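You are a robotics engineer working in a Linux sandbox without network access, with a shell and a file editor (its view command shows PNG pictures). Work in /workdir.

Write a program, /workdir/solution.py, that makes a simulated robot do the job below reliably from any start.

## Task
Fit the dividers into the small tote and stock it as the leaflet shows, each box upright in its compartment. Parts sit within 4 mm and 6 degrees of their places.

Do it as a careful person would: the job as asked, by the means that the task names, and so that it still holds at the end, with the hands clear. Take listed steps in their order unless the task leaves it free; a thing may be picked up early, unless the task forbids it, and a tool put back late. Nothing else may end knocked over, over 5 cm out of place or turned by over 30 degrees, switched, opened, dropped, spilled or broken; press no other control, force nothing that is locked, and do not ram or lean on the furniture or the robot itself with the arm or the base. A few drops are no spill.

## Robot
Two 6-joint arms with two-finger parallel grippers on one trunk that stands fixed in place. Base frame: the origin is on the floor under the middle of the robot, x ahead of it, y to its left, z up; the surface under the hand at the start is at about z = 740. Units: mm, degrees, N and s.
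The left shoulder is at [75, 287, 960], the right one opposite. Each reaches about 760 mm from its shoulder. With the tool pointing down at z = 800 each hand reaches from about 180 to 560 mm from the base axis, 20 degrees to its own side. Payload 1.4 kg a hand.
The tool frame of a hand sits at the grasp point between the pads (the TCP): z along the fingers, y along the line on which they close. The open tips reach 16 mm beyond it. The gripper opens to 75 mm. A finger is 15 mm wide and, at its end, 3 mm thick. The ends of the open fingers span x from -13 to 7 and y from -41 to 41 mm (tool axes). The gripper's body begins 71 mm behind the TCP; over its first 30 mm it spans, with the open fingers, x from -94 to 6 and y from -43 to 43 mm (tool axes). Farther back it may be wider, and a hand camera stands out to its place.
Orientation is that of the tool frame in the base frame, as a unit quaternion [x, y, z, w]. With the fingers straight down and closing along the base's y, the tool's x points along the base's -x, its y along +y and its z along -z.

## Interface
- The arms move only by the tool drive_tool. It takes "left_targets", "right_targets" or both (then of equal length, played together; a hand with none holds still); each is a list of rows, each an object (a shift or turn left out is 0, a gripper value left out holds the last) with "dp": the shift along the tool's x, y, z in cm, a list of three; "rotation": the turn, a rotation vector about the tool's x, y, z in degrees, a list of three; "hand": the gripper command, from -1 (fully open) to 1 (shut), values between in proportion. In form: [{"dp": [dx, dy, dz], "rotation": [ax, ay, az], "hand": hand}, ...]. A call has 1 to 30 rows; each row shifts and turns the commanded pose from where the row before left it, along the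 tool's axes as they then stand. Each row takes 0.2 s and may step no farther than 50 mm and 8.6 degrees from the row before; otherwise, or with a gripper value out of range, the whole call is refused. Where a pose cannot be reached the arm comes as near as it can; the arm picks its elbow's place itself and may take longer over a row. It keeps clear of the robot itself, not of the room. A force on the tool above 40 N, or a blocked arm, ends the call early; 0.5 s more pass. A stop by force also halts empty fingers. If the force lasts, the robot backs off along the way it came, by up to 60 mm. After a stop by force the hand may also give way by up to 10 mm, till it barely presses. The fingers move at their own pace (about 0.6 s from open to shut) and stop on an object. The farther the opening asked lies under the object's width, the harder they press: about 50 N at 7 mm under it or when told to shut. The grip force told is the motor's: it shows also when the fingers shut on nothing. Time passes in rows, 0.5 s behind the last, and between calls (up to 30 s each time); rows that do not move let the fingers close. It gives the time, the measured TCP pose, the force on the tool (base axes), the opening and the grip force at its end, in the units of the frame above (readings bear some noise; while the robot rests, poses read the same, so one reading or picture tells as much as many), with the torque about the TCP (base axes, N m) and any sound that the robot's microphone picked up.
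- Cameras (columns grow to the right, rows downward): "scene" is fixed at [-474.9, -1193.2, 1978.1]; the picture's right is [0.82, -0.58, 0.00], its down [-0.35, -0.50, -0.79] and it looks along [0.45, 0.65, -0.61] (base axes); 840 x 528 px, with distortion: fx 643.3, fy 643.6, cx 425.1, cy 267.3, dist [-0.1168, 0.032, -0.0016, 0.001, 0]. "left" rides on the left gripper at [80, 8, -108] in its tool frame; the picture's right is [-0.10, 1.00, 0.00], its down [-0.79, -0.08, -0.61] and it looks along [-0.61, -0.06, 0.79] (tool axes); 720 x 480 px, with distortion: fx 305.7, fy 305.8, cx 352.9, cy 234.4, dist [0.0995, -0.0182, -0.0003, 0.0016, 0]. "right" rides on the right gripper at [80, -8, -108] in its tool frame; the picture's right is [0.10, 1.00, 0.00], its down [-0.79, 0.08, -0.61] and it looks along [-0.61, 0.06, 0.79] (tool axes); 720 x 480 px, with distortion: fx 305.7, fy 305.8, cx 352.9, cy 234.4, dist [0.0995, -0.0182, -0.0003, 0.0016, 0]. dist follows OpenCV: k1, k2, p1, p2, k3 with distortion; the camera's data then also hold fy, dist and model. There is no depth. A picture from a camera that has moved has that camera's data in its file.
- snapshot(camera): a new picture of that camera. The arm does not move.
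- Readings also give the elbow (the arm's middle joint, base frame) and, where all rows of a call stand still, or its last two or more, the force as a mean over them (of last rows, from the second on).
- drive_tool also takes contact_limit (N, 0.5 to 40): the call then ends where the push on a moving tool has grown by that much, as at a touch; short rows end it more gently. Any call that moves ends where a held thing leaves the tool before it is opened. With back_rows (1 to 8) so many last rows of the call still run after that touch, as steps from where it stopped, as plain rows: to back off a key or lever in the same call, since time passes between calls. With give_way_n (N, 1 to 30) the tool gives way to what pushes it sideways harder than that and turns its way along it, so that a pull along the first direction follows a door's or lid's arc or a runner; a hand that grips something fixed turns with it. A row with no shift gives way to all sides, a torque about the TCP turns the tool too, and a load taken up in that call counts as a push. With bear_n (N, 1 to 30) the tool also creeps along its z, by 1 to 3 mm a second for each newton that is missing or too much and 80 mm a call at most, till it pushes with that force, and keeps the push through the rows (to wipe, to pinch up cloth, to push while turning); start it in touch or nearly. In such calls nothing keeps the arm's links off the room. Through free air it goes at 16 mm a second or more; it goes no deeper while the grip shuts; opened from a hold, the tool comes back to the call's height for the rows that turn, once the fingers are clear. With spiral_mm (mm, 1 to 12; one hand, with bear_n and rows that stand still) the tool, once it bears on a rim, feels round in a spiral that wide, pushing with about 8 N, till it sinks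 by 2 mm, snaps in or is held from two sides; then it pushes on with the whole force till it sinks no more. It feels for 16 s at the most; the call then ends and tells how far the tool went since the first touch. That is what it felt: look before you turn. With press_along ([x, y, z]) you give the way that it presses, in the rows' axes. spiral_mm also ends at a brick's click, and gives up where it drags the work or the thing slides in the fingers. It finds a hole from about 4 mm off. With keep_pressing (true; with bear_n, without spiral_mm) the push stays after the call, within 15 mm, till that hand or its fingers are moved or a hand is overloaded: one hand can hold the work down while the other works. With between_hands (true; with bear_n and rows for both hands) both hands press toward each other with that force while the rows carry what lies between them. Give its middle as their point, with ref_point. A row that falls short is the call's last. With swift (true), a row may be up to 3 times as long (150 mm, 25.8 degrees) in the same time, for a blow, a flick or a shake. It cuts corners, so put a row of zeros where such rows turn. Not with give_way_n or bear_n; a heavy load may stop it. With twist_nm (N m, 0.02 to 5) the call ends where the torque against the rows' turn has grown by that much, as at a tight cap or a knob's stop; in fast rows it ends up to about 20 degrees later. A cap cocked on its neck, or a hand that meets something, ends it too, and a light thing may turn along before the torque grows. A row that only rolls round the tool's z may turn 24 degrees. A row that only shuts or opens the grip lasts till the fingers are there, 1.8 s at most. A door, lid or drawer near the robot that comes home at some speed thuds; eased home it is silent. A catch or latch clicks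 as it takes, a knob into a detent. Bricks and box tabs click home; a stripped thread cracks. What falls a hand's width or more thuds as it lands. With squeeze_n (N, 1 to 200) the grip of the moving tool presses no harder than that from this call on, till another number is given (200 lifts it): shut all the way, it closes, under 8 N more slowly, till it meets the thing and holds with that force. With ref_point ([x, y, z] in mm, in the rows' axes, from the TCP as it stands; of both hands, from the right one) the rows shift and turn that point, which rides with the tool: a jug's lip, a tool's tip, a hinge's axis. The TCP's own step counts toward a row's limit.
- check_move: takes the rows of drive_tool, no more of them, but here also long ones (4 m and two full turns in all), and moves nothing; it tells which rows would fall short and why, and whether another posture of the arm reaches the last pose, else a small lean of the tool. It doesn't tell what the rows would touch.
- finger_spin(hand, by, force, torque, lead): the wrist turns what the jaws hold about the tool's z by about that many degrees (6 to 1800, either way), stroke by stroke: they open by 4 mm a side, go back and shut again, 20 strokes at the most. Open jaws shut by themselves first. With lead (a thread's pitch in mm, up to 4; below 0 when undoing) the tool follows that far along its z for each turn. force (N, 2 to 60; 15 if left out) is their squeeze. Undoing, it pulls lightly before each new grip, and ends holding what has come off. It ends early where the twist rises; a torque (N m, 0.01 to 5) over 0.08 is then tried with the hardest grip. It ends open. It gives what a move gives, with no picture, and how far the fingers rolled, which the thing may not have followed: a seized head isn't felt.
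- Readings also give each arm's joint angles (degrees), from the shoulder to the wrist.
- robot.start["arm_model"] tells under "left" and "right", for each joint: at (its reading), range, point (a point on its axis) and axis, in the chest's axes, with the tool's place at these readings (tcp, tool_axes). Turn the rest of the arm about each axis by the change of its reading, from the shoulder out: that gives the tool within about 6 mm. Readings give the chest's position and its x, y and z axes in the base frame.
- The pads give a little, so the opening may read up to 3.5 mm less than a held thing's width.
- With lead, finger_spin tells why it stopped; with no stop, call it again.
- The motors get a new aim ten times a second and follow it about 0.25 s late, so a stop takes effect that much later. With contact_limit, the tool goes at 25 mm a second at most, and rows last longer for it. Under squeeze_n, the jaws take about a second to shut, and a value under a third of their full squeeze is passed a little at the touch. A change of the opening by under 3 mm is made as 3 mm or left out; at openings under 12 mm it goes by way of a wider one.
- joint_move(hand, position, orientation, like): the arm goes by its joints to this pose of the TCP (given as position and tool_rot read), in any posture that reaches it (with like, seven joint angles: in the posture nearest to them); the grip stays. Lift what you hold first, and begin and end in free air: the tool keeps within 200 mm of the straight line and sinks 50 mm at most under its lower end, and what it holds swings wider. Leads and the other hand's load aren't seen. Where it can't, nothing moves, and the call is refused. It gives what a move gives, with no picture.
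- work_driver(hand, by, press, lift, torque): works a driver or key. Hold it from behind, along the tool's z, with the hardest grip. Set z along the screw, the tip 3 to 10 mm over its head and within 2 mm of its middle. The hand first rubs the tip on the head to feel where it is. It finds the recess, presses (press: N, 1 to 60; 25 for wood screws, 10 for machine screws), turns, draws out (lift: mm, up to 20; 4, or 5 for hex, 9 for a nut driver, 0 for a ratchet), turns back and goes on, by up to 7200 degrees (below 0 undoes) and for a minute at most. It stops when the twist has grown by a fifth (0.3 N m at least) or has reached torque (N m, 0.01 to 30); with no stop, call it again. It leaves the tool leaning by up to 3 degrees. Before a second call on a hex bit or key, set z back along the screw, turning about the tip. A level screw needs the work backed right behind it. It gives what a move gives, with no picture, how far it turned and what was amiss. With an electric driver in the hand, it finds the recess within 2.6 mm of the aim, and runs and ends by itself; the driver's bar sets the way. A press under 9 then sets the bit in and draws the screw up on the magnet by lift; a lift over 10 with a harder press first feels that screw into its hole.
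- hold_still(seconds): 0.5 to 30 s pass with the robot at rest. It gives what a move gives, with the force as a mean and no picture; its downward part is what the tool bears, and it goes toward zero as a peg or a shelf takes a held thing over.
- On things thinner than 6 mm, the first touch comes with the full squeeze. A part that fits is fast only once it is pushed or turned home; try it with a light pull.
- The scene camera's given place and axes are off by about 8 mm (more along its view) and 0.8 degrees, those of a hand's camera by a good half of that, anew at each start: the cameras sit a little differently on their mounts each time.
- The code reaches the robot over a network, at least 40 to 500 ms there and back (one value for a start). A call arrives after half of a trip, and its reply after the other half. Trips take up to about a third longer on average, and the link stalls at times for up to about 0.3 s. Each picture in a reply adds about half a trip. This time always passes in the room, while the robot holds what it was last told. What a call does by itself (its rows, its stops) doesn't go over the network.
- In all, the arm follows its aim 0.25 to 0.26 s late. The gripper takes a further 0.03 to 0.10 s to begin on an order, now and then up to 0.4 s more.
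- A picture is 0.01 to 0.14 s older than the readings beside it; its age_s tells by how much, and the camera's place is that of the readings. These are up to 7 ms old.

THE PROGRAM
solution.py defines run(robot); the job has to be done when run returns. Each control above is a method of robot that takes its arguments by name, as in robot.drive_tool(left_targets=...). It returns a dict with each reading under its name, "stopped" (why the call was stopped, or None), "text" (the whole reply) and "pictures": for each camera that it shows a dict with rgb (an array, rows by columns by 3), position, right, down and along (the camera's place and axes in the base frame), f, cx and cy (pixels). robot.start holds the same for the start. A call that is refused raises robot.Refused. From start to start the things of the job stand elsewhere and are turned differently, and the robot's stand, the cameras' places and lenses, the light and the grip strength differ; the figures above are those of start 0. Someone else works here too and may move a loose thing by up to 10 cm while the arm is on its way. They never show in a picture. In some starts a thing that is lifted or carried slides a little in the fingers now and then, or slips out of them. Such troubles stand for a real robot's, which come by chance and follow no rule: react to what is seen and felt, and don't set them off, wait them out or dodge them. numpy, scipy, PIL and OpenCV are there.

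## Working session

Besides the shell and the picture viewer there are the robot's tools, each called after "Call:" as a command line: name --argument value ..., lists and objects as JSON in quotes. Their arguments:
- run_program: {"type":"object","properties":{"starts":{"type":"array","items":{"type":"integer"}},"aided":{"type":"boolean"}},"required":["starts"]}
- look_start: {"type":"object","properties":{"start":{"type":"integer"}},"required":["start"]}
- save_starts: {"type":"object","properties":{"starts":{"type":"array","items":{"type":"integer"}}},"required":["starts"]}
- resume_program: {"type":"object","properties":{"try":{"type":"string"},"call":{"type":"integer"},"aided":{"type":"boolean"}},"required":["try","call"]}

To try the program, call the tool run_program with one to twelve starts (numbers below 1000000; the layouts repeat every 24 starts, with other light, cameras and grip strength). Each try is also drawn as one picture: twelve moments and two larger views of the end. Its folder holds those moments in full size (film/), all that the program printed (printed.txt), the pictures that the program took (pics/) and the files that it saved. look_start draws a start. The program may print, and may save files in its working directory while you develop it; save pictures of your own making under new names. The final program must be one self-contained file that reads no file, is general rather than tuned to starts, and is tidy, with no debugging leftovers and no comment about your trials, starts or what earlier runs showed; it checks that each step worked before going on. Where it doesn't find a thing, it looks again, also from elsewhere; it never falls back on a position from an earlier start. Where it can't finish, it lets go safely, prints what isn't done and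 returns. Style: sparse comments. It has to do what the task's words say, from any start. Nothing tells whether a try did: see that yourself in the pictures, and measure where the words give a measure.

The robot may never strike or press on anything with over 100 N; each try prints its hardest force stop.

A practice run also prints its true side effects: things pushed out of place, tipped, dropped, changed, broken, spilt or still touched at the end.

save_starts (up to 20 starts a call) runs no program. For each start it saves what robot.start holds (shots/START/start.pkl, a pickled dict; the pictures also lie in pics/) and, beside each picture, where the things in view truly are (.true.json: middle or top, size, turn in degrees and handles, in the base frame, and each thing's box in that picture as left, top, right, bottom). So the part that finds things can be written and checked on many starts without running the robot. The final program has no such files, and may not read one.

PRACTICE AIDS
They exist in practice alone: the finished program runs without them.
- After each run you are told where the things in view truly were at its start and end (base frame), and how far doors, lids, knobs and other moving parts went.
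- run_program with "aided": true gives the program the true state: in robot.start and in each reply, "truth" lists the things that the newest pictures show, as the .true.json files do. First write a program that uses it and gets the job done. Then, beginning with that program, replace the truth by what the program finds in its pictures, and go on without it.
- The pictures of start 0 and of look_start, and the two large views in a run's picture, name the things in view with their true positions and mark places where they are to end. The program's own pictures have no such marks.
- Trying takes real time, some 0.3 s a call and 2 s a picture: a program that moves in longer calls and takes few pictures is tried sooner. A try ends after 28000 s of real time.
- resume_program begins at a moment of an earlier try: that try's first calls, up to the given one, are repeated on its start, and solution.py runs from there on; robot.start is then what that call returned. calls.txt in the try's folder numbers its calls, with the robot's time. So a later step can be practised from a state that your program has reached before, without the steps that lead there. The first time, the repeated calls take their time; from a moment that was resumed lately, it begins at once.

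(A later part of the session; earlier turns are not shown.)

```bash
cd /workdir && cat mod/f_world.py | sed -n 1,330p
```

```text
# ---------------------------------------------------------------- seeing

COUNTS = {"tote": 1, "leaflet": 1, "long": 2, "short": 3,
          "blue": 2, "pink": 1, "red": 2, "orange": 2, "purple": 2, "green": 2}


def moved_edges(T, edges):
    return np.concatenate([apply(T, edges[:, :1]), edges[:, 1:] @ T[:3, :3].T], 1)


def thinned(rows, count):
    return rows[np.linspace(0, len(rows) - 1, min(count, len(rows))).astype(int)]


def gap(points, solids, most=100):
    """The distance from each point to the nearest of the solids, up to most."""
    flat = points.reshape(-1, 3)
    nearest, low, high = np.full(len(flat), float(most)), flat.min(0), flat.max(0)
    for T, half in solids:
        middle, extent = T[:3, 3], abs(T[:3, :3]) @ half + most
        if (low < middle + extent).all() and (high > middle - extent).all():
            near = np.flatnonzero(flat[:, 2] < middle[2] + extent[2])
            beyond = abs((flat[near] - middle) @ T[:3, :3]) - half
            nearest[near] = np.minimum(nearest[near], norm(np.maximum(beyond, 0)) + np.minimum(beyond.max(-1), 0))
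    return nearest.reshape(points.shape[:-1])


class World:
    def __init__(self, state, arms):
        self.state, self.arms, self.things = state, arms, []
        self.notes = []
        self.leads, self.stands, self.ground, self.surveyed = [], {}, None, False
        self.album, self.ignorance, self.calibrated = [], state.copy(), False

    @property
    def tote(self):
        return self.of_kind("tote")[0]

    def close_survey(self):
        """The table is known to reach as far as the things that stand on it at first."""
        feet = [thing.corners()[:, :2] for thing in self.things if thing.kind in (*BOXES, "tote")]
        if feet and not self.surveyed:
            self.ground, self.surveyed = cv2.convexHull(np.vstack(feet).astype(np.float32)), True

    def on_ground(self, points, margin):
        return np.array([cv2.pointPolygonTest(self.ground, point[:2].tolist(), True) > margin for point in points])

    def over_tote(self, points):
        return np.any([(abs(apply(inverse(tote.pose()), np.atleast_2d(points))[:, :2]) < tote.shape.half[:2]).all(1)
                       for tote in self.of_kind("tote")], 0)

    def missing(self):
        return [kind for kind, count in COUNTS.items() if len(self.of_kind(kind)) < count]

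    def of_kind(self, kind):
        return [thing for thing in self.things if thing.kind == kind]

    def forget(self, thing):
        self.things.remove(thing)
        self.state.reset(thing.slot, 0)
        self.state.unused.append(thing.slot)

    def lose(self, thing):
        """Forgets a thing, but keeps its last place as a lead for the search."""
        if thing in self.things:
            self.leads.append((thing.kind, thing.pose()))
            self.forget(thing)

    def take_up(self, arm, thing, seen):
        """Notes a thing, last seen so in the tool's frame, as gripped. The pads centre it and square it up,
        unless they have caught a box by its corners."""
        seen = max(seen @ turns_of(thing.kind), key=lambda T: T[1, 1])
        arm.lettering = self.copy_lettering(arm, thing, seen) if thing.kind in BOXES else None
        normal = max([*seen[:3, :3].T, *-seen[:3, :3].T], key=lambda axis: axis[1])
        squaring = Rotation.align_vectors(Y, normal)[0].as_rotvec(degrees=True)
        askew = max(45 - np.degrees(np.arccos(min(arm.opening / 73.5, 1))), 0) * (thing.kind in BOXES)
        seen = from_twist([0, 0, 0, *unit(squaring) * max(norm(squaring) - askew, 0)]) @ seen
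        thing.attach(arm, pose(seen[:3, 3] * [1, 0, 1], seen[:3, :3]), askew / 3)
        thing.loosen(thing.leeway(1.2, 1, 0.55))
        for limb in self.arms:
            limb.held = thing if limb is arm else None
        if thing.kind in BOXES and not askew:
            thing.shape = thing.shape.squeezed(arm.opening)

    def in_plain_sight(self, arm, box, local, spots):
        """The pixels of spots on a box that has this pose in the tool's frame, and which of them the last picture shows."""
        at, loom = arm.view.sample(inverse(arm.camera.local()) @ local, spots)
        behind = hidden(arm.camera.pose()[:3, 3], apply(arm.pose() @ local, spots[:, 0]),
                        [(T, half + 3) for T, half in self.solids(but=[box])])
        return at, (loom > 0.3 * loom.max(initial=0)) & ~behind

    def copy_lettering(self, arm, box, local):
        """Spots on a box and what is printed there."""
        spots = on_block(2 * box.shape.half, 36)
        at, shown = self.in_plain_sight(arm, box, local, spots)
        return spots[shown], arm.view.lettering[at][shown]

    def match_lettering(self, arm):
        """Finds a held box by its lettering, as it was seen before; False if that does not match."""
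        box, (spots, ink) = arm.held, arm.lettering
        shown = RNG.permutation(np.flatnonzero(self.in_plain_sight(arm, box, box.local(), spots)[1]))[:600]
        if len(shown) < 120:
            return False
        points, ink = spots[shown, 0], unit(ink[shown] - ink[shown].mean())
        back, middle = inverse(arm.camera.local()) @ box.local(), pose(points.mean(0))

        def moves(v):
            return middle @ from_twist(v) @ inverse(middle)

        def likeness(v):
            seen = arm.view.lettering[arm.lens.locate(apply(back @ moves(v), points), arm.view.covered)[0]]
            return unit(seen - seen.mean(1, keepdims=True)) @ ink

        def score(v, _):
            return (likeness(v) - 0.015 * np.log1p(norm(v / box.leeway(1.2, 1, 0.6)) ** 2)
                    - norm(v / box.leeway(np.inf, np.inf, 10)) ** 2)

        crowd = RNG.normal(size=(3000, 6)) * box.leeway(9, 9, 0.3) * RNG.random((3000, 1)) ** 0.7
        best = climb(score, crowd, box.leeway(1.5, 1.5, 0.5), 0, 400, 7)
        match = likeness(best[None])[0]
        self.notes.append(("lettering", len(shown), round(match, 2), round(likeness(0 * best[None])[0], 2), best.round(1), True))
        if match > 0.6:
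            box.attach(arm, box.local() @ moves(best), box.leeway(0.5, 0.2, 0.15) if box.aloft else 0.1)
        return match > 0.6

    def set_free(self, arm, T):
        """Notes the load as let go at T. A divider that close to its place is guided by its slots."""
        thing, arm.held = arm.held, None
        thing.fallen = bool(T[2, 2] < 0.9)
        thing.shape = (FALLEN if thing.fallen else SHAPES)[thing.kind]
        if not self.over_tote(T[:3, 3]):
            thing.attach(None, T, 0)
            thing.loosen(thing.leeway(1.5, 1.5))
            return
        local = inverse(self.tote.pose()) @ T
        if thing.kind in BOXES:
            thing.attach(self.tote, local, (1.5, 1.5, 0.3, 0.2, 0.2, 1.5))
        else:
            homes = [nearest_turn(kind, local, home) for kind, home in SLOTS
                     if kind == thing.kind and norm((home - local)[:3, 3]) < 5]
            thing.attach(self.tote, [*homes, local][0], thing.IN_SLOTS)

    def solids(self, but=()):
        return [solid for thing in self.things if thing not in but for solid in thing.solids()]

    def see(self, arm, picture):
        """Corrects the arm and the things by one picture, and returns the things that it confirms."""
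        arm.moved_to(solve_joints(arm.sign, arm.camera_read(picture) @ inverse(arm.camera.anchor)))
        if not self.calibrated:
            self.album.append((arm, picture, [limb.q for limb in self.arms]))
        return self.interpret(arm, picture)

    def interpret(self, arm, picture):
        self.view = arm.view = view = self.develop(arm, picture)
        if arm.finger_fits < 3 and arm.opening > 74:
            view.covered = np.zeros_like(view.covered)
            arm.finger_fits += self.track(arm, view, [arm.fingers], 0.75).get(arm.fingers, 0) > 0.75
            view.covered = self.covered(arm)
        read = [arm.held] if arm.held and arm.lettering and self.match_lettering(arm) else []
        for thing in self.things:
            if not thing.held and not thing.seated:
                thing.loosen(thing.leeway(0.08, 3 / thing.shape.half.max()))
        shares = self.locate(arm, view)
        if shares is None:
            return {}
        for thing in sorted({*shares, *self.of_kind("tote")}, key=lambda thing: (thing.kind != "tote", self.things.index(thing))):
            if thing not in read and (not thing.rides or shares.get(self.tote, 1) > 0.5):
                shares.update(self.review(arm, view, thing))
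        if arm.held and arm.held.kind in BOXES and arm.held.aloft and shares.get(arm.held, 0) > 0.8:
            arm.lettering = self.copy_lettering(arm, arm.held, arm.held.local())
        shares.update(dict.fromkeys(read, 1))
        self.discover(arm, view, shares)
        for thing, share in shares.items():
            if share > 0.6 and thing.shape.tint == "rose" and not thing.parent and thing in self.things:
                self.tell_shade(arm, view, thing)
        for kind in self.missing() * self.surveyed:
            self.seek(arm, view, kind, shares)
        for thing, share in shares.items():
            if share > 0.6:
                thing.misses = 0
                self.tell_top(arm, view, thing)
            elif share < 0.35 and self.absent(arm, view, thing) and (not thing.rides or shares.get(self.tote, 0) > 0.6):
                thing.misses += 1
                if thing.misses > 1:
                    self.notes.append(("forget", thing.kind, thing.pose()[:3, 3].round(), share))
                    self.lose(thing)
        return {thing: share for thing, share in shares.items() if thing in self.things}

    def leaf_through(self, order):
        """Goes through the first pictures once more, and rates how well they are explained."""
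        rating = 0
        for arm in self.arms:
            arm.finger_fits = 0
        for arm, picture, joints in (self.album[k] for k in order):
            for limb, q in zip(self.arms, joints):
                limb.moved_to(q)
            for thing in self.interpret(arm, picture):
                share, _, count = self.agreement(arm, arm.view, thing)
                rating += (share - 0.65) * min(count, 100)
        return rating

    def calibrate(self):
        """One early mismatch can mislead the filter for good, so it starts over a few times and keeps the best."""
        joints, results = [arm.q for arm in self.arms], []
        for attempt in range(4):
            if attempt:
                for thing in list(self.things):
                    self.forget(thing)
                self.state.restore(self.ignorance)
                self.leaf_through(RNG.permutation(len(self.album)))
            self.state.P[:] = self.ignorance[1] * 0.3 ** 2
            for arm in self.arms:
                arm.fingers.loosen(0.2)
            for thing in self.things:
                thing.loosen(thing.leeway(4, 2, 0.07))
            rating = self.leaf_through(RNG.permutation(len(self.album)))
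            for arm, q in zip(self.arms, joints):
                arm.moved_to(q)
            results.append((rating, self.state.copy(), list(self.state.unused), list(self.things)))
            self.ratings = [round(result[0]) for result in results]
            self.each = getattr(self, "each", []) + [[(t.kind, t.pose()) for t in self.things]]
        _, state, self.state.unused, self.things = max(results, key=lambda result: result[0])
        self.state.restore(state)
        self.album, self.calibrated = [], True
        note("CALIBRATED", self.ratings)

    def locate(self, arm, view):
        """Tracks all things; where most of them disagree, again with ever less trust in the arm."""
        before = self.state.copy()
        for slack in (0, 0, 0.4, 1.2):
            arm.doubt(slack)
            for thing in self.things * (not self.surveyed):
                thing.loosen(thing.leeway(4 * slack, 2 * slack))
            shares = self.track(arm, view, self.things)
            groups = collections.defaultdict(list)
            for thing in shares:
                if not thing.held:
                    groups[thing.parent or (thing.kind if thing.kind in DIVIDERS else thing)].append(thing)
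            fits = [self.agreement(arm, view, *group) for group in groups.values()]
            votes = [share > 0.65 for share, _, count in fits if count >= 25]
            if slack:
                self.notes.append(("locate", slack, votes))
            if sum(votes) >= max(len(votes) / 2, 2) or not slack and len(votes) <= 1 + sum(votes):
                return shares
            self.state.restore(before)
        return self.track(arm, view, self.things) if self.uncertainty(arm) < 4 else None

    def absent(self, arm, view, thing):
        """Whether a thing that ought to be in plain view is not there."""
        if thing.held or thing.seated or thing.kind in ("tote", "leaflet") or thing not in self.things:
            return False
        shown, tinted = self.tinted(arm, view, thing, thing.shape.skin)
        return shown.sum() >= 14 and tinted[shown].mean() < 0.25 and self.agreement(arm, view, thing)[2] >= 25

    def tell_top(self, arm, view, thing):
        """Weighs the marks of a thing that may have tumbled, and turns its frame over if they lie at the other end."""
        if thing.top_proof < 40 and thing in self.things:
            (shown, here), (shown_too, there) = (self.tinted(arm, view, thing, thing.shape.marks * mirror)
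                                                 for mirror in (1, (1, 1, -1)))
            thing.top_proof += sum(there & shown & shown_too) - sum(here & shown & shown_too)
            self.notes.append(("top", thing.kind, thing.top_proof, sum(shown & shown_too)))
            if thing.top_proof <= -5:
                thing.top_proof, thing.fallen = -thing.top_proof, True
                if thing.held:
                    thing.parent.lettering = None
                thing.attach(thing.parent, thing.local() @ turn(X, 180), thing.leeway(1.5, 1.5, 0.5))

    def tell_shade(self, arm, view, box):
        """Tells red from pink by all pictures of a box so far, since glare pales the red in some."""
        (shown, rose), (_, deep) = (self.tinted(arm, view, box, box.shape.skin, tint) for tint in ("rose", "deep red"))
        box.redness = np.clip(box.redness + (deep - 0.12) @ (shown & rose), -20, 20)
        kind = "red" if box.redness > 0 else "pink"
        if kind != box.kind and abs(box.redness) > 0.5:
            self.notes.append(("SHADE", kind, box.pose()[:3, 3].round(), box.redness))
            box.anchor = shift(z=(BOXES[kind] - BOXES[box.kind]) / 2) @ box.anchor
            box.kind, box.shape = kind, (FALLEN if box.fallen else SHAPES)[kind]
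            box.loosen(box.leeway(2, 1))

    def uncertainty(self, arm):
        """By how many mm the camera may miss the best known thing."""
        rates = [self.relative(arm, thing)[1][:3] for thing in self.things if not thing.parent]
        return min([np.sqrt(np.trace(J @ self.state.P @ J.T)) for J in rates], default=99)

    def agreement(self, arm, view, *things):
        """The share of these things' edge points that agree with the picture, in all and for the worst direction,
        and how many of the points the picture tells apart."""
        sights = self.in_sight(arm, view, things)
        if not sights:
            return 0, 0, 0
        lead = things[0].pose()
        T = inverse(arm.camera.pose()) @ lead
        edges = np.concatenate([moved_edges(inverse(lead) @ thing.pose(), rows) for thing, rows in sights.items()])
        agree, axis = abs(view.edge_offsets(T, edges, 2)[0]) < 0.9, abs(edges[:, 1]).argmax(1)
        axes = range(2 if things[-1].rides else 3)  # upright edges in the tote lie in the dark
        return (agree.mean(), min([agree[axis == k].mean() for k in axes if sum(axis == k) >= 8], default=1),
                len(np.unique(view.lens.pixels(apply(T, edges[:, 0])) // 2.5, axis=0)))

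    def review(self, arm, view, thing):
        """Fits a thing afresh, with all that rides on it, if it seems to have shifted; returns their agreements."""
        family = [thing, *(child for child in self.things if child.parent is thing)]
        share, worst, count = self.agreement(arm, view, *family)
        before, anchor, corners = self.state.copy(), thing.anchor, thing.corners()
        for sigma in thing.freedom() * (count >= 25 and not (share > 0.65 and worst > 0.35)):
            thing.attach(thing.parent, anchor if thing.seated else thing.local(), sigma)
            if thing.held and thing.parent is not arm:
                thing.parent.doubt(0.4)
            self.track(arm, view, family, 0.7)
            new_share, new_worst, new_count = self.agreement(arm, view, *family)
            better = (new_share > 0.72 and new_worst > 0.55 and new_share + new_worst > share + worst + 0.3
                      and new_count > 0.7 * count and (abs(self.state.x[thing.slot]) < 3.3 * np.add(sigma, 0.1)).all())
            sure = better and (norm(thing.corners() - corners).max() < 4 or self.plain(arm, view, thing, 0.5))
            self.notes.append(("review", thing.kind, round(share, 2), round(worst, 2), count, round(new_share, 2), round(new_worst, 2), self.state.x[thing.slot].round(1), better, sure))
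            if sure:
                break
            thing.anchor = anchor
            self.state.restore(before)
        shares = {member: self.agreement(arm, view, *(family if member is thing else [member])) for member in family}
        return {member: share for member, (share, _, count) in shares.items() if count}

    def covered(self, arm):
        return arm.lens.cover([part for limb in self.arms for part in limb.outline(arm.camera)], 5)

    def develop(self, arm, picture):
        """The view of a picture; the table in it is told by its colour against the grey of the gripper."""
        rgb, covered = picture["rgb"] + 1.0, self.covered(arm)
        grey = rgb[-80:][covered[-80:]].mean(0)
        expected = TABLE_TINT * grey / grey[1]
        spots = apply(inverse(arm.camera.pose()), grid(range(200, 620, 6), range(-560, 560, 6), [TABLE]))
        at, clear = arm.lens.locate(spots, covered)
        colours = rgb[at][clear]
```

```bash
cd /workdir && cat mod/f_world.py | sed -n 330,620p
```

```text
        colours = rgb[at][clear]
        gains = np.log(colours / expected)
        colours = colours[(abs(gains - gains[:, 1:2]) < 0.1).all(1)]
        if len(colours) > 300:
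            arm.table_tints.append(np.median(colours, 0))
        return View(rgb, arm.lens, covered, np.median(arm.table_tints or [expected], 0))

    def in_sight(self, arm, view, things):
        """The edge points of each thing that nothing hides."""
        camera, solids, sights = arm.camera.pose(), self.solids(), {}
        for thing in things:
            points = apply(thing.pose(), thing.shape.edges[:, 0])
            seen = apply(inverse(camera), points)
            nearest, farthest = thing.shape.ranges.T
            clear = view.lens.locate(seen, view.covered)[1] & (norm(seen) > nearest) & (norm(seen) < farthest)
            if clear.any():
                clear[clear] = ~hidden(camera[:3, 3], points[clear], solids)
            if clear.sum() >= 12:
                sights[thing] = thing.shape.edges[clear]
        return sights

    @staticmethod
    def relative(arm, thing):
        """A thing's pose in the camera's frame, and the rates of its twist by the state."""
        T = thing.pose()
        return inverse(arm.camera.pose()) @ T, adjoint(inverse(T)) @ (thing.jacobian() - arm.camera.jacobian())

    def align(self, arm, view, sights):
        """Searches coarsely wherever the state is too uncertain for the fine fit to catch."""
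        P = self.state.P.copy()
        relations = {thing: self.relative(arm, thing) for thing in sights}
        rates = {thing: view.edge_offsets(T, thinned(sights[thing], 20), 2)[1] @ J for thing, (T, J) in relations.items()}

        def blur(thing):
            return np.sqrt(np.mean(np.sum(rates[thing] @ P * rates[thing], 1)).clip(0))

        standing = [thing for thing in sights if not thing.held]
        for group in [standing] * (len(standing) > 1) + [[thing] for thing in sights]:
            lead = min(group, key=blur)
            if blur(lead) < 1.3 or sum(len(sights[thing]) for thing in group) < 20:
                continue
            T, J = self.relative(arm, lead)
            S = J @ P @ J.T + 1e-4 * np.eye(6)
            root = np.linalg.cholesky(S)
            edges = thinned(np.concatenate([moved_edges(inverse(lead.pose()) @ thing.pose(), sights[thing])
                                            for thing in group]), 140)
            tops = [(view.tints[thing.shape.tint], apply(inverse(lead.pose()) @ thing.pose(), thing.shape.top[::3]))
                    for thing in group if thing.kind in BOXES and not thing.fallen and not thing.held and blur(lead) > 5]

            def score(v, tolerance):
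                poses = T @ from_twist(v @ root.T)
                total = view.edge_score(poses, edges, tolerance) - 0.1 * (v ** 2).sum(1)
                for tint, points in tops:
                    at, clear = view.lens.locate(apply(poses, points), view.covered)
                    total += (clear * (tint[at] - 0.6)).mean(1) * 0.5 * len(edges) / len(group)
                return total

            count = int(np.clip(150 * blur(lead), 400, 3000))
            best = climb(score, RNG.normal(size=(2 * count, 6)) * 1.3, np.full(6, 0.5), min(3 * blur(lead), 16), count)
            found, gain = T @ from_twist(root @ best), P @ J.T @ np.linalg.inv(S)
            for _ in range(2):
                self.state.x += gain @ to_twist(inverse(self.relative(arm, lead)[0]) @ found)
            P -= gain @ J @ P

    def track(self, arm, view, things, least=0.5, search=True):
        """An iterated Kalman update from those of the things whose edges agree with the picture."""
        state, prior = self.state, self.state.x.copy()
        if search:
            self.align(arm, view, self.in_sight(arm, view, things))
        sights = self.in_sight(arm, view, things)
        agreement = {}
        for reach in (5, 4, 3, 3, 2, 2):
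            rates, weights, pulls = [], [], []
            for thing, edges in sights.items():
                T, J = self.relative(arm, thing)
                offsets, slopes = view.edge_offsets(T, edges, reach)
                agreement[thing] = np.mean(abs(offsets) < 0.45 * reach)
                if agreement[thing] > (least if reach == 2 else 0.4):
                    trust = 100 / max(len(edges), 40) * min(1, 300 / norm(T[:3, 3])) ** 2
                    w = trust * (abs(offsets) < 50) / (1 + (3 * offsets / reach) ** 2) ** 2
                    rates.append(J)
                    weights.append(slopes.T * w @ slopes @ J)
                    pulls.append(slopes.T @ (w * offsets))
            if not rates:
                state.x[:] = prior
                return agreement
            J, HJ = np.vstack(rates), np.vstack(weights)
            gain = np.linalg.solve((np.eye(len(J)) + HJ @ state.P @ J.T).T, J @ state.P).T
            state.x[:] = prior + gain @ (np.concatenate(pulls) + HJ @ (state.x - prior))
        state.P -= gain @ HJ @ state.P
        state.P[:] = (state.P + state.P.T) / 2
        return agreement

    def tinted(self, arm, view, thing, skin, tint=None):
        """Which of these points of a thing are in sight, and which have its tint."""
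        T, camera = thing.pose(), arm.camera.pose()
        at, loom = view.sample(inverse(camera) @ T, skin)
        covered = hidden(camera[:3, 3], apply(T, skin[:, 0]), self.solids(but=[thing]))
        return (loom > 0) & ~covered, view.tints[tint or thing.shape.tint][at]

    @staticmethod
    def extent(arm, things):
        return arm.lens.cover([apply(inverse(arm.camera.pose()) @ T, half * CORNERS)
                               for thing in things for T, half in thing.solids()], 4)

    def scatter(self, arm, view, mask, turns, points, levels):
        """Middles for a turned shape at these heights that bring these points of it onto pixels of the mask,
        and which of them are worth a try."""
        camera, pixels = arm.camera.pose(), np.argwhere(mask & ~view.covered)[:, ::-1]
        if len(pixels) < 120:
            return None, np.zeros(0, bool)
        rays = view.lens.rays(pixels[RNG.integers(len(pixels), size=len(turns))]) @ camera[:3, :3].T
        points = apply(turns, points[RNG.integers(len(points), size=(len(turns), 1))])[:, 0]
        ranges = (levels + points[:, 2] - camera[2, 3]) / np.minimum(rays[:, 2], -1e-3)
        middles = camera[:3, 3] + rays * ranges[:, None] - points
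        near = ((middles[:, :2] > WORK_AREA[0]) & (middles[:, :2] < WORK_AREA[1])).all(1)
        near &= (ranges > 50) & (ranges * norm(rays) < 620)
        return middles, near & (near.mean() * len(pixels) >= 80)

    def guess_standing(self, arm, view, kind, taken):
        """The likeliest pose on the table of a thing of this kind among the pixels not yet explained."""
        shape, back = SHAPES[kind], inverse(arm.camera.pose())
        level, edges = TABLE + 6 * (kind in DIVIDERS) + shape.half[2], thinned(shape.edges, 70)
        fresh = view.tints[shape.tint] & ~taken
        yaws = RNG.uniform(-90, 90, 3000) * (0.4 if kind in ("tote", "leaflet") else 1)
        middles, near = self.scatter(arm, view, fresh, turn(Z, yaws), shape.top, level)
        if not near.any():
            return None

        def poses(v):
            return shift(v[..., 0], v[..., 1], level) @ turn(Z, v[..., 2])

        def score(v, tolerance):
            T = back @ poses(v)
            at, loom = view.sample(T, shape.skin)
            return (view.edge_score(T, edges, tolerance)
                    + ((loom > 0) * np.where(fresh[at], 0.5, -0.8)).sum(-1) * 40 / len(shape.skin))

        sigma = np.array([5, 5, 250 / shape.half.max()])
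        best = climb(score, np.column_stack([middles[:, :2], yaws])[near], sigma, 12, 500)
        return poses(best) if score(best[None], 3)[0] > 4 else None

    def guess_fallen(self, arm, view, kind):
        """Likely poses, of any tilt and height, of a thing of this kind."""
        shape, camera = FALLEN[kind], arm.camera.pose()
        edges, count = thinned(shape.edges, 80), 5000
        tint = cv2.morphologyEx(view.tints[shape.tint].astype(np.uint8), cv2.MORPH_OPEN, np.ones((3, 3), np.uint8))
        tint = cv2.morphologyEx(tint, cv2.MORPH_CLOSE, np.ones((15, 15), np.uint8)) > 0
        fresh = tint & ~self.extent(arm, [thing for thing in self.things
                                          if shape.tint in ("white", FALLEN[thing.kind].tint)])
        worth = np.where(fresh, 1.0, np.where(self.extent(arm, self.things), -0.2, -1.2))
        area = 8 * (shape.half.prod() / shape.half).sum() / len(shape.skin)
        flat = RNG.random((count, 1)) < 0.4
        turns = np.column_stack([RNG.uniform(-180, 180, count), [0, 90] + RNG.normal(0, 25, (count, 2)) * ~flat])
        turns = pose(rotation=Rotation.from_euler("ZYX", turns, degrees=True).as_matrix())
        levels = TABLE + abs(turns[:, 2, :3]) @ shape.half + RNG.uniform(0, 90, count) * RNG.integers(2, size=count)
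        middles, near = self.scatter(arm, view, fresh, turns, shape.skin[:, 0], levels)
        if not near.any():
            return
        # Each guess: the direction and the depth of the middle, and the rotation, all in the camera's frame.
        crowd = to_twist(inverse(camera) @ pose(middles[near]) @ turns[near])
        crowd[:, :2] /= crowd[:, 2:3]
        weight = area * np.median(crowd[:, 2]) ** 2 / 250

        def poses(v):
            return from_twist(np.concatenate([v[..., :2] * v[..., 2:3], v[..., 2:]], -1))

        def score(v, tolerance):
            T = poses(v)
            at, loom = view.sample(T, shape.skin)
            heights = (camera @ T)[:, 2]
            lowest = heights[:, 3] - abs(heights[:, :3]) @ shape.half - TABLE
            return (view.edge_score(T, edges, tolerance) + weight * (loom * worth[at]).sum(-1)
                    - abs(lowest - np.clip(lowest, 0, 100)))

        for _ in range(3):
            yield camera @ poses(climb(score, RNG.permutation(crowd)[:count // 2],
                                       np.array([0.02, 0.02, 14, 9, 9, 9]), 20, 800, 9))

    def may_stand(self, kind, T):
        """Whether a thing can have come to stand there since the first pictures."""
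        if kind in ("tote", "leaflet"):
            return not self.calibrated or all(norm((T - known.pose())[:3, 3]) < 130 for known in self.of_kind(kind))
        return not (self.surveyed and self.over_tote(T[:3, 3]))

    def discover(self, arm, view, shares):
        """Adds the things that stand on the table in the picture and were not known there."""
        taken = self.extent(arm, [thing for thing, share in shares.items() if share > 0.5])
        for kind in ("purple", "blue", "green", "orange", "red", "tote", "leaflet", "long", "short"):
            misses = 0
            while misses < 2 and self.state.unused and (kind in BOXES or COUNTS[kind] > sum(
                    shares.get(thing, 1) > 0.5 for thing in self.of_kind(kind))):
                T = self.guess_standing(arm, view, kind, taken)
                if T is None:
                    break
                before, plausible = self.state.copy(), self.may_stand(kind, T)
                thing = Thing(self.state, kind, None, T, (25, 25, 0.1, 0.05, 0.05, 10))
                rivals = [other for other in self.things if self.overlap(thing, other)]
                self.things = [other for other in self.things if other not in rivals] + [thing]
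                found = plausible and self.convincing(arm, view, thing) and all(
                    not other.seated and (other.kind == kind or shares.get(other, 0) < 0.5) for other in rivals)
                taken |= self.extent(arm, [thing])
                self.things += rivals
                if found:
                    shares[self.adopt(thing, rivals)] = 1
                else:
                    self.state.restore(before)
                    self.forget(thing)
                    misses += 1

    def seek(self, arm, view, kind, shares):
        """Looks for a missing thing in its places in the tote, and then in any pose at all."""
        if kind in ("tote", "leaflet") or not self.of_kind("tote"):
            return
        for parent, anchor in itertools.chain([(self.tote, local) for name, local in SLOTS if name == kind],
                                              ((None, T) for T in self.guess_fallen(arm, view, kind))):
            before = self.state.copy()
            thing = Thing(self.state, kind, parent, anchor, 0, fallen=not parent)
            thing.loosen(thing.freedom()[0])
            self.things.append(thing)
            if self.convincing(arm, view, thing) and not any(self.overlap(thing, other) for other in self.things[:-1]):
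                shares[self.adopt(thing, [])] = 1
                return
            self.state.restore(before)
            self.forget(thing)

    def adopt(self, thing, rivals):
        """Lets a new find take the place of what was wrongly believed to be there."""
        if self.surveyed and len(thing.shape.marks):
            thing.top_proof = 0
        if thing.kind in ("tote", "leaflet") and len(self.of_kind(thing.kind)) > 1:
            rivals = rivals + self.of_kind(thing.kind)[:1]
        for other in set(rivals):
            if other.kind == thing.kind:
                for child in self.things:
                    child.parent = thing if child.parent is other else child.parent
            self.forget(other)
        return thing

    @staticmethod
    def overlap(thing, other):
        if other.held:
            return False
        if norm(thing.pose()[:3, 3] - other.pose()[:3, 3]) < (5 if thing.seated or thing.fallen else 20):
            return other.kind != "tote"
        depth = gap(apply(thing.pose(), thing.shape.edges[:, 0] * 0.98), other.solids())
        return (depth < (-2.5 if thing.parent or thing.fallen else 0.5)).mean() > 0.05

    def convincing(self, arm, view, thing):
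        """Fits a supposed thing to the picture, and tells whether it is plainly there."""
        self.track(arm, view, [thing], 0.7, search=thing.parent is not None)
        share, worst, count = self.agreement(arm, view, thing)
        self.notes.append(("new", thing.kind, thing.pose()[:3, 3].round(), *np.round([share, worst, count], 2), False))
        if share < 0.7 or worst < 0.5 or count < 34:
            return False
        if self.plain(arm, view, thing):
            self.notes.append(("new", thing.kind, thing.pose()[:3, 3].round(), *np.round([share, worst, count], 2), True))
            return True
        if self.plain(arm, view, thing, 0):
            self.leads.append((thing.kind, thing.pose()))
        return False

    def plain(self, arm, view, thing, rigour=1.0):
        """Whether a fitted thing has its tint, enough of it is in sight, and its edges pin it down."""
        shown, tinted = self.tinted(arm, view, thing, thing.shape.skin)
        edges, camera = self.in_sight(arm, view, [thing]).get(thing), arm.camera.pose()
        shaded = thing.held or thing.seated or thing.kind == "tote" and rigour < 1
        lit = shown & (thing.shape.skin[:, 1] @ thing.pose()[2, :3] > 0.7)
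        if edges is None or not (shaded or 2 * sum(tinted[shown]) > sum(shown) or sum(tinted[lit]) > max(0.65 * sum(lit), 8)):
            return False
        offsets, slopes = view.edge_offsets(self.relative(arm, thing)[0], edges, 2)
        slopes = slopes[abs(offsets) < 0.9][:, thing.leeway(1, 1) > 0]
        sigma = np.sqrt(np.trace(np.linalg.inv(slopes.T @ slopes + 1e-3 * np.eye(slopes.shape[1]))[:2, :2]))
        top = apply(thing.pose(), thing.shape.skin[:, 0] if thing.fallen else thing.shape.top)
        clear = view.lens.locate(apply(inverse(camera), top), view.covered)[1]
        if thing.kind != "tote":
            clear &= ~hidden(camera[:3, 3], top, self.solids(but=[thing]))
        end_hidden = thing.kind in DIVIDERS and not thing.fallen and not clear[[0, 1, -2, -1]].all()
        least = 0.93 if end_hidden else {"tote": 0.4, "leaflet": 0.2}.get(thing.kind, 0.6)
        return (thing.held or clear.mean() >= least * rigour) and sigma * rigour < (3 if thing.fallen else 1.5)
```

```bash
cd /workdir && cat mod/a_geom.py mod/b_kin.py mod/c_shapes.py mod/d_view.py
```

```text
"""Fits the dividers into the small tote and stocks it as the leaflet shows.

Units are mm and degrees. Poses are 4x4 matrices; a twist is (shift, rotation vector).
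One Kalman filter holds the errors of both arms and the poses of all things; each
picture of a hand camera corrects it by fitting the things' edges.
"""
import collections
import contextlib
import copy
import itertools

import cv2
import numpy as np
from scipy.spatial.transform import Rotation

RNG = np.random.default_rng(0)
X, Y, Z = np.eye(3)


# ---------------------------------------------------------------- geometry

def norm(v):
    return np.linalg.norm(v, axis=-1)


def unit(v):
    return v / (norm(v)[..., None] + 1e-12)


def skew(v):
    return np.cross(np.eye(3), np.asarray(v, float)[..., None, :])


def pose(position=(0, 0, 0), rotation=np.eye(3)):
    T = np.zeros(np.broadcast_shapes(np.shape(position)[:-1], np.shape(rotation)[:-2]) + (4, 4))
    T[..., :3, :3], T[..., :3, 3], T[..., 3, 3] = rotation, position, 1
    return T


def shift(x=0, y=0, z=0):
    return pose(np.stack(np.broadcast_arrays(x, y, z), -1))


def turn(axis, angle):
    a, K = np.radians(angle)[..., None, None], skew(axis)
    return pose(rotation=np.eye(3) + np.sin(a) * K + (1 - np.cos(a)) * K @ K)


def from_twist(v):
    v = np.asarray(v, float)
    return pose(v[..., :3], Rotation.from_rotvec(v[..., 3:], degrees=True).as_matrix())


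def to_twist(T):
    return np.concatenate([T[..., :3, 3], Rotation.from_matrix(T[..., :3, :3]).as_rotvec(degrees=True)], -1)


def inverse(T):
    R = np.swapaxes(T[..., :3, :3], -1, -2)
    return pose(-(R @ T[..., :3, 3:])[..., 0], R)


def apply(T, points):
    return points @ np.swapaxes(T[..., :3, :3], -1, -2) + T[..., None, :3, 3]


def adjoint(T):
    R = T[:3, :3]
    return np.block([[R, np.radians(skew(T[:3, 3]) @ R)], [np.zeros((3, 3)), R]])


def heading(T):
    return np.degrees(np.arctan2(T[..., 1, 0], T[..., 0, 0]))


def wrap(angle, period):
    return (angle + period / 2) % period - period / 2


def grid(*axes):
    return np.array(list(itertools.product(*axes)), float)


def spread(a, b, step):
    """Points along the line from a to b, clear of its ends."""
    a, b = np.asarray(a, float), np.asarray(b, float)
    n = max(1, round(norm(b - a) / step))
    return a + (np.arange(n)[:, None] + 0.5) / n * (b - a)


# ---------------------------------------------------------------- the arms' build

LOW = np.array([-148, -88, 22, -88, 2, -118.0])
HIGH = np.array([173, 118, 175, 88, 178, 118.0])
TCP = shift(44, 0, 166.3)
FRICTION = np.array([0.27, 0.85, 0.62, 0.5, 0.38, 0.35])
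AXES = np.array([Z, Y, Y, Y, X, Z])
MASSES = [(1.3, (0, 0, 132)), (1.0, (-30, 0, 122)), (0.45, (0, 0, 37)), (0.35, (0, 0, 0)), (0.7, (8, 0, 70))]
# What the robot keeps clear of by its own readings: its plate, its column and the arms' feet.
TRUNK = [(shift(30, 0, 830), np.array([139, 440, 36])), (shift(0, 0, 1200), np.array([65, 65, 500])),
         *[(shift(60, y, 930), np.array([68, 68, 70])) for y in (-300, 300)]]


def joint_axes(sign):
    return AXES * np.array([sign, 1, 1, 1, sign, sign])[:, None]


def link_frames(sign, q):
    """The frames behind each joint; sign is 1 for the right arm and -1 for the left."""
    steps = [(60, -300 * sign, 960), (20, 0, 0), (0, 0, 264), (-60, 0, 245), (0, 0, 74), (0, 0, 0)]
    q = q - np.array([0, 0, 0, 0, 90, 0])
    T, frames = np.eye(4), []
    for j, axis in enumerate(joint_axes(sign)):
        T = T @ pose(steps[j]) @ turn(axis, q[..., j])
        frames.append(T)
    return np.stack(frames, -3)


def with_tool(frames):
    return np.concatenate([frames, frames[..., 5:, :, :] @ TCP], -3)


def forward(sign, q):
    return link_frames(sign, q)[..., 5, :, :] @ TCP


def solve_joints(sign, T):
    """Joint angles for a tool pose, elbow up; NaN out of reach."""
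    wrist = (T @ inverse(TCP))[..., :3, 3] - [60, -300 * sign, 960]
    swing = np.degrees(np.arctan2(wrist[..., 1], wrist[..., 0]))
    M = turn(Z, -swing) @ T
    lean = np.arctan2(M[..., 0, 2], M[..., 2, 2]) % (2 * np.pi)
    out = norm(wrist[..., :2]) - 20 - 74 * np.sin(lean)
    up = wrist[..., 2] - 74 * np.cos(lean)
    upper, fore = 264, np.hypot(60, 245)
    cos = (out ** 2 + up ** 2 - upper ** 2 - fore ** 2) / (2 * upper * fore)
    bend = np.arccos(np.where(abs(cos) < 1, cos, np.nan))
    shoulder = np.arctan2(out, up) - np.arctan2(fore * np.sin(bend), upper + fore * np.cos(bend))
    elbow = bend + np.arctan2(60, 245)
    return np.degrees(np.stack([
        sign * np.radians(swing), shoulder, elbow, lean - shoulder - elbow,
        np.pi / 2 - sign * np.arcsin(np.clip(M[..., 1, 2], -1, 1)),
        sign * np.arctan2(M[..., 1, 0], M[..., 1, 1])], -1))


def joint_margin(q):
    """Degrees to the nearest joint limit, or half the mm of reach that are left."""
    slack = 516 * (1 - np.cos(np.radians(q[..., 2] - 13.8) / 2)) - 1.3
    return np.nan_to_num(np.minimum(np.minimum(q - LOW, HIGH - q).min(-1), slack / 2), nan=-99)


def joint_twists(sign, frames):
    """The twist of the tool for one degree of each joint, as columns."""
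    axes = (frames[:, :3, :3] @ joint_axes(sign)[..., None])[..., 0]
    return np.hstack([np.radians(np.cross(frames[:, :3, 3], axes)), axes]).T


def gravity_torques(sign, q):
    frames = link_frames(sign, q)
    axes = (frames[..., :3, :3] @ joint_axes(sign)[..., None])[..., 0]
    torques = np.zeros(np.shape(q))
    for link, (mass, middle) in enumerate(MASSES, 1):
        levers = apply(frames[..., link, :, :], np.array([middle])) - frames[..., :link + 1, :3, 3]
        torques[..., :link + 1] += (np.cross(levers, -9.81e-3 * mass * Z) * axes[..., :link + 1, :]).sum(-1)
    return torques


def pointing(yaw, pitch):
    """Tool orientation: straight down, then tipped by pitch toward yaw."""
    return turn(Z, yaw) @ turn(Y, 180 - np.asarray(pitch, float))


# ---------------------------------------------------------------- shapes

TABLE = 740
WORK_AREA = np.array([[110, -780], [920, 700]])


class Shape:
    """Solids that block and hide, edge points to fit, skin points whose tint tells the kind,
    and marks without that tint, which tell top from bottom."""

    def __init__(self, size, tint, edges, skin, solids=None, marks=(), step=5):
        self.half = np.array(size, float) / 2
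        self.tint = tint
        self.solids = solids or [(np.eye(4), self.half)]
        rows = [(p, unit(b - a), n, m) for a, b, n, m in edges for p in spread(a, b, step)]
        self.edges = np.array(rows)  # point, direction and the normals of the two faces
        self.ranges = np.tile([0, 800], (len(rows), 1))  # from how far each shows clearly
        self.skin, self.marks = (np.array(points, float).reshape(-1, 2, 3) for points in (skin, marks))  # with normals
        self.top = self.skin[self.skin[:, 1, 2] > 0.1, 0]

    def squeezed(self, opening):
        shape = copy.deepcopy(self)
        shape.edges[:, 0, 1] *= max(opening + 0.3, 50.3) / (2 * self.half[1])
        return shape


CORNERS = grid((-1, 1), (-1, 1), (-1, 1))
BEVEL = (0.4, 0.4, 0.5)  # how much smaller a box looks for its rounded edges


def block_edges(size):
    half = np.array(size) / 2
    return [((s * u + t * v - w) * half, (s * u + t * v + w) * half, s * u, t * v)
            for u, v, w in ((X, Y, Z), (Y, Z, X), (Z, X, Y)) for s in (-1, 1) for t in (-1, 1)]


def on_block(size, count):
    """Points on all faces of a block, with their normals."""
    return np.array([((s * w + a * u + b * v) * size / 2, s * w) for u, v, w in ((X, Y, Z), (Y, Z, X), (Z, X, Y))
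                     for s in (-1, 1) for a, b in grid(*[np.linspace(-0.8, 0.8, count)] * 2)])


def outline(T, width, depth):
    ring = apply(T, np.array([[-1, -1, 0], [1, -1, 0], [1, 1, 0], [-1, 1, 0]]) * [width / 2, depth / 2, 0])
    return [(ring[k - 1], ring[k], T[:3, 2], T[:3, 2]) for k in range(4)]


def box_shape(colour, standing):
    """A standing box goes without its bottom edges, which the stripe printed above them mimics."""
    height = BOXES[colour]
    size = np.array([52, 52, height])
    stripe = [(26 * n + a * np.cross(n, Z) + (8 - height / 2) * Z, n) for n in (X, Y, -X, -Y) for a in range(-20, 21, 10)]
    edges = [edge for edge in block_edges(size - BEVEL) if edge[1][2] > 0 or not standing]
    return Shape(size, "rose" if colour in ("pink", "red") else colour, edges, on_block(size, 4), marks=stripe)


def divider_shape(tint, length):
    size = (length, 3, 60)
    return Shape(size, tint, block_edges(size),
                 [(p, Z) for p in spread((-length / 2, 0, 30), (length / 2, 0, 30), 7)])


def lying_shape(tint, length, slots, slot_side):
    """A divider that shows a face."""
    def on_faces(xs, zs):
        return [((x, 1.5 * side, z), side * Y) for x, z, side in grid(xs, zs, (-1, 1))]

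    size = (length, 3, 60)
    return Shape(size, tint, block_edges(size), on_faces(np.linspace(-0.46, 0.46, 12) * length, (-24, -8, 8, 24)),
                 marks=on_faces(slots, slot_side * np.arange(6, 27, 4)))


def tote_shape():
    walls = [(shift(x=s * 101), np.array([4, 155, 35])) for s in (-1, 1)]
    walls += [(shift(y=s * 151), np.array([105, 4, 35])) for s in (-1, 1)]
    walls += [(shift(x, y, -3), np.array([7, 4, 32])) for x, y in grid((-32.8, 32.8), (-143, 143))]
    rim = [edge for inset in (0, 8.5, 14.9) for edge in outline(shift(z=34.5), 210 - inset, 310 - inset)]
    skin = [((x, y, 35), Z) for x, y in grid(np.linspace(-85, 85, 5), np.linspace(-135, 135, 7))]
    shape = Shape((210, 310, 70), "grey", rim, skin, walls)
    # From near, the groove in the rim is sharp and the rounded inner edge is not.
    inset = (shape.half - abs(shape.edges[:, 0]))[:, :2].min(1)
    shape.ranges[(inset > 2) & (inset < 6), 1] = shape.ranges[inset > 6, 0] = 210
    return shape


def leaflet_shape():
    face = shift(z=-128) @ turn(Y, -60) @ shift(x=154.5)
    prop = shift(x=190, z=-128) @ turn(Y, -120) @ shift(x=95)
    skin = [(p, face[:3, 2]) for p in apply(face, grid(np.linspace(-140, 140, 7), np.linspace(-200, 200, 9), [0]))]
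    solids = [(face @ shift(z=-2), np.array([150.5, 211, 2])), (prop, np.array([95, 211, 2]))]
    return Shape((300, 422, 256), "white", outline(face, 301, 422), skin, solids)


def fingers_shape():
    """The outline of the open fingers as the hand's camera sees it."""
    line = np.array([(-31.3, 37.5, -19), (-18.9, 37.5, 0), (-6.1, 37.5, 14.8), (5.25, 37.5, 14.8),
                     (5.25, 40.2, 14.8), (6.65, 44.2, -13.9), (7.7, 56.2, -45)])
    edges = [(a * mirror, b * mirror, X, X) for mirror in ((1, 1, 1), (1, -1, 1)) for a, b in zip(line, line[1:])]
    return Shape((1, 1, 1), None, edges, [], step=2)


DIVIDERS = ("long", "short")
BOXES = {"blue": 96, "pink": 94, "red": 92, "orange": 88, "purple": 86, "green": 84}
SHAPES = {colour: box_shape(colour, True) for colour in BOXES}
SHAPES.update({"tote": tote_shape(), "leaflet": leaflet_shape(), "fingers": fingers_shape(),
               "long": divider_shape("yellow", 292), "short": divider_shape("streak", 192)})
FALLEN = {**SHAPES, **{colour: box_shape(colour, False) for colour in BOXES},
          "long": lying_shape("yellow", 292, (-74.25, 0, 74.25), 1), "short": lying_shape("white", 192, (-32.8, 32.8), -1)}

# The leaflet's plan in the tote's frame (x away from the robot, y to its left), in its order of steps.
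FLOOR = -31
ROWS = [(65.7, ("blue", "blue", "pink", "red")),
        (0, ("orange", "purple", None, "red")),
        (-65.7, ("orange", "purple", "green", "green"))]
STEPS = [[("long", shift(x, 0, FLOOR + 30) @ turn(Z, 90)) for x in (32.8, -32.8)],
         [("short", shift(0, y, FLOOR + 30)) for y in (-74.25, 0, 74.25)]]
STEPS += [[(colour, shift(x, y, FLOOR + BOXES[colour] / 2))
           for colour, y in zip(colours, (111.4, 37.1, -37.1, -111.4)) if colour] for x, colours in ROWS]
SLOTS = [slot for step in STEPS for slot in step]


def turns_of(kind):
    return turn(Z, np.arange(0, 360, 90 if kind in BOXES else 180))


def nearest_turn(kind, T, goal):
    """The one among the like turns of a goal that lies nearest to T."""
    goals = goal @ turns_of(kind)
    return goals[np.argmax(np.trace(inverse(goals) @ T, 0, 1, 2))]


def misfit(kind, T, goal):
    return to_twist(inverse(goal) @ nearest_turn(kind, goal, T))


def finger_points(opening, side):
    """Points on the skin of one finger, in the tool frame."""
    levels = [(15, -7, 3), (8, -13, 4), (0, -19, 5), (-7, -24, 6), (-14, -29, 7), (-26, -40, 12),
              (-38, -58, 17), (-52, -94, 24), (-64, -94, 26)]
    shut = np.array([(x, side * y, z) for z, far, thick in levels
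                     for x in np.linspace(7, far, 2 + (7 - far) // 14) for y in (0, thick)])
    return shut + side * np.asarray(opening)[..., None, None] / 2 * Y


# ---------------------------------------------------------------- pictures

TABLE_TINT = np.array([128, 108, 90], np.float32)
TINTS = {"blue": (130, 155, 0.15), "purple": (36, 95, 0.13), "rose": (-14, 22, 0.2), "deep red": (-14, 22, 0.51),
         "orange": (-66, -40, 0.42), "yellow": (-102, -68, 0.16), "green": (-152, -108, 0.15)}


class Lens:
    def __init__(self, picture):
        self.focal = np.array([picture["f"], picture.get("fy", picture["f"])])
        self.centre = np.array([picture["cx"] - 0.25, picture["cy"] - 0.4])
        self.dist = np.array(picture.get("dist", np.zeros(5)), float)
        self.size = np.array(picture["rgb"].shape[1::-1])

    def pixels(self, points):
        z = np.maximum(points[..., 2], 1.0)
        x, y = points[..., 0] / z, points[..., 1] / z
        r = np.minimum(x * x + y * y, 2.4)
        k1, k2, p1, p2 = self.dist[:4]
        gain = 1 + k1 * r + k2 * r * r + 2 * p1 * y + 2 * p2 * x
        return np.stack([x * gain + p2 * r, y * gain + p1 * r], -1) * self.focal + self.centre

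    def rays(self, pixels):
        K = np.array([[self.focal[0], 0, self.centre[0]], [0, self.focal[1], self.centre[1]], [0, 0, 1]])
        flat = cv2.undistortPoints(pixels.astype(float)[:, None], K, self.dist)[:, 0]
        return np.column_stack([flat, np.ones(len(flat))])

    def cover(self, parts, grow, rim=0):
        """The part of the picture that these convex point sets take up, and a rim around the picture."""
        mask = np.zeros(self.size[::-1], np.uint8)
        mask[[0, -1]] = mask[:, [0, -1]] = rim > 0
        for part in parts:
            part = part[part[:, 2] > 0.2 * norm(part)]
            if len(part) > 2:
                cv2.fillConvexPoly(mask, cv2.convexHull(self.pixels(part).round().astype(np.int32)), 1)
        return cv2.dilate(mask, np.ones((2 * grow + 1,) * 2, np.uint8)) > 0

    def locate(self, points, covered, uv=None):
        """Whole pixels (rows, columns) of points in the camera's frame, and which of them are in clear view."""
        uv = self.pixels(points) if uv is None else uv
        inside = (points[..., 2] > 20) & ((uv > 3) & (uv < self.size - 4)).all(-1)
        u, v = np.moveaxis(np.where(inside[..., None], uv + 0.5, 0).astype(int), -1, 0)
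        return (v, u), inside & ~covered[v, u]


def hidden(eye, points, solids):
    """Which points lie behind one of the solids or the robot's plate."""
    behind = np.zeros(np.broadcast_shapes(np.shape(eye)[:-1] + (1,), points.shape[:-1]), bool)
    for T, half in (*solids, TRUNK[0]):
        back = inverse(T)
        start = apply(back, eye[..., None, :])
        way = apply(back, points) - start + 1e-9
        a, b = (0.4 - half - start) / way, (half - 0.4 - start) / way
        enter, leave = np.minimum(a, b).max(-1), np.maximum(a, b).min(-1)
        behind |= (enter < leave) & (enter < 1) & (leave > 0)
    return behind


class View:
    """One picture, white-balanced on the table top, with its edges and tints."""

    def __init__(self, rgb, lens, covered, table_tint):
        self.lens, self.covered = lens, covered
        self.rgb = (rgb * TABLE_TINT / table_tint).astype(np.float32)
        soft = cv2.GaussianBlur(self.rgb, (0, 0), 1.0)
        redness, blueness = np.log(soft[..., 0] / soft[..., 1]), np.log(soft[..., 2] / soft[..., 1])
        hue, chroma = np.degrees(np.arctan2(blueness, redness)), np.hypot(redness, blueness)
        self.tints = {name: (hue > a) & (hue < b) & (chroma > least) for name, (a, b, least) in TINTS.items()}
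        light = self.rgb.min(2)
        ridge = cv2.morphologyEx(light, cv2.MORPH_TOPHAT, np.ones((13, 13), np.uint8))
        self.lettering = cv2.GaussianBlur(ridge / (light + 10), (0, 0), 1.5)
        streak = (ridge > 22) & (light > 125) & (chroma < 0.13)
        self.tints.update(grey=(chroma < 0.11) & (light > 55), white=(chroma < 0.16) & (light > 105),
                          streak=cv2.dilate(streak.astype(np.uint8), np.ones((3, 3), np.uint8)) > 0)
        dx, dy = (cv2.Sobel(soft, -1, *order) for order in ((1, 0), (0, 1)))
        edges = cv2.Canny(dx.astype(np.int16), dy.astype(np.int16), 20, 40, L2gradient=True) > 0
        across = np.degrees(np.arctan2(2 * (dx * dy).sum(2), (dx * dx - dy * dy).sum(2))) / 2
        self.distance = np.array([
            cv2.distanceTransform((~edges | (abs(wrap(across - k * 22.5, 180)) > 18)).astype(np.uint8), cv2.DIST_L2, 3)
            for k in range(8)])

    def edge_score(self, poses, edges, tolerance):
        """How well the edge points lie on like edges of the picture, for each pose in the camera's frame."""
        points, eye = edges[:, 0], inverse(poses)[:, :3, 3]
        facing = np.any([eye @ n.T > (points * n).sum(1) for n in (edges[:, 2], edges[:, 3])], 0)
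        seen = apply(poses, points)
        uv = self.lens.pixels(seen)
        (v, u), clear = self.lens.locate(seen, self.covered, uv)
        along = self.lens.pixels(apply(poses, points + edges[:, 1])) - uv
        sector = np.round(np.arctan2(along[..., 0], -along[..., 1]) * 8 / np.pi).astype(int) % 8
        return ((0.6 - np.minimum(self.distance[sector, v, u] / tolerance, 1)) * (clear & facing)).sum(-1)

    def sample(self, poses, skin):
        """For each pose: the pixels of the skin points, and how large they loom (0 out of sight)."""
        sight = inverse(poses)[..., None, :3, 3] - skin[:, 0]
        depth = (sight * skin[:, 1]).sum(-1)
        at, clear = self.lens.locate(apply(poses, skin[:, 0]), self.covered)
        return at, (clear & (depth > 10)) * depth / norm(sight) ** 3

    def edge_offsets(self, T, edges, reach):
        """Pixels from each edge point to the picture's edge beside it, and their rates by the twist of T."""
        points, directions = edges[:, 0], edges[:, 1]
        seen = apply(T, points)
        uv = self.lens.pixels(seen)
        rates = np.stack([self.lens.pixels(seen + 0.01 * axis) - uv for axis in T[:3, :3].T], -1) / 0.01
        along = (rates @ directions[..., None])[..., 0]
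        along /= norm(along)[:, None] + 1e-9
        across = along[:, ::-1] * [1, -1]
        steps = np.arange(-reach - 1, reach + 1.01, 0.5)
        profile = 0
        for k in (-1.5, 0, 1.5):
            xy = (uv[:, None] + steps[:, None] * across[:, None] + k * along[:, None]).astype(np.float32)
            profile += cv2.remap(self.rgb, xy, None, cv2.INTER_CUBIC, borderMode=cv2.BORDER_REPLICATE) / 3
        slope = norm(profile[:, 2:] - profile[:, :-2])
        before, here, after = slope[:, :-2], slope[:, 1:-1], slope[:, 2:]
        peak = (here > before) & (here >= after) & (here > 7)
        offsets = np.where(peak, steps[2:-2] + 0.25 * (before - after) / np.minimum(before - 2 * here + after, -1e-6), 99)
        best = np.argmax(peak * np.sqrt(here) / (1 + (3 * offsets / reach) ** 2), 1)
        rates = (across[:, None] @ rates)[:, 0]
        return offsets[np.arange(len(best)), best], np.hstack([rates, np.radians(np.cross(points, rates))])


def climb(score, guesses, sigma, tolerance, count, rounds=5):
    """Narrows a crowd of guesses down to the best, with an ever tighter tolerance in pixels."""
    for _ in range(rounds):
        best = guesses[np.argsort(-score(guesses, max(tolerance, 3)))[:count // 25]]
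        guesses = best[RNG.integers(len(best), size=count)] + RNG.normal(size=(count, len(sigma))) * sigma
        guesses[:len(best)] = best
        sigma, tolerance = sigma * 0.05 ** (1 / rounds), tolerance * 0.17 ** (1 / rounds)
    return guesses[np.argmax(score(guesses, 3))]
```

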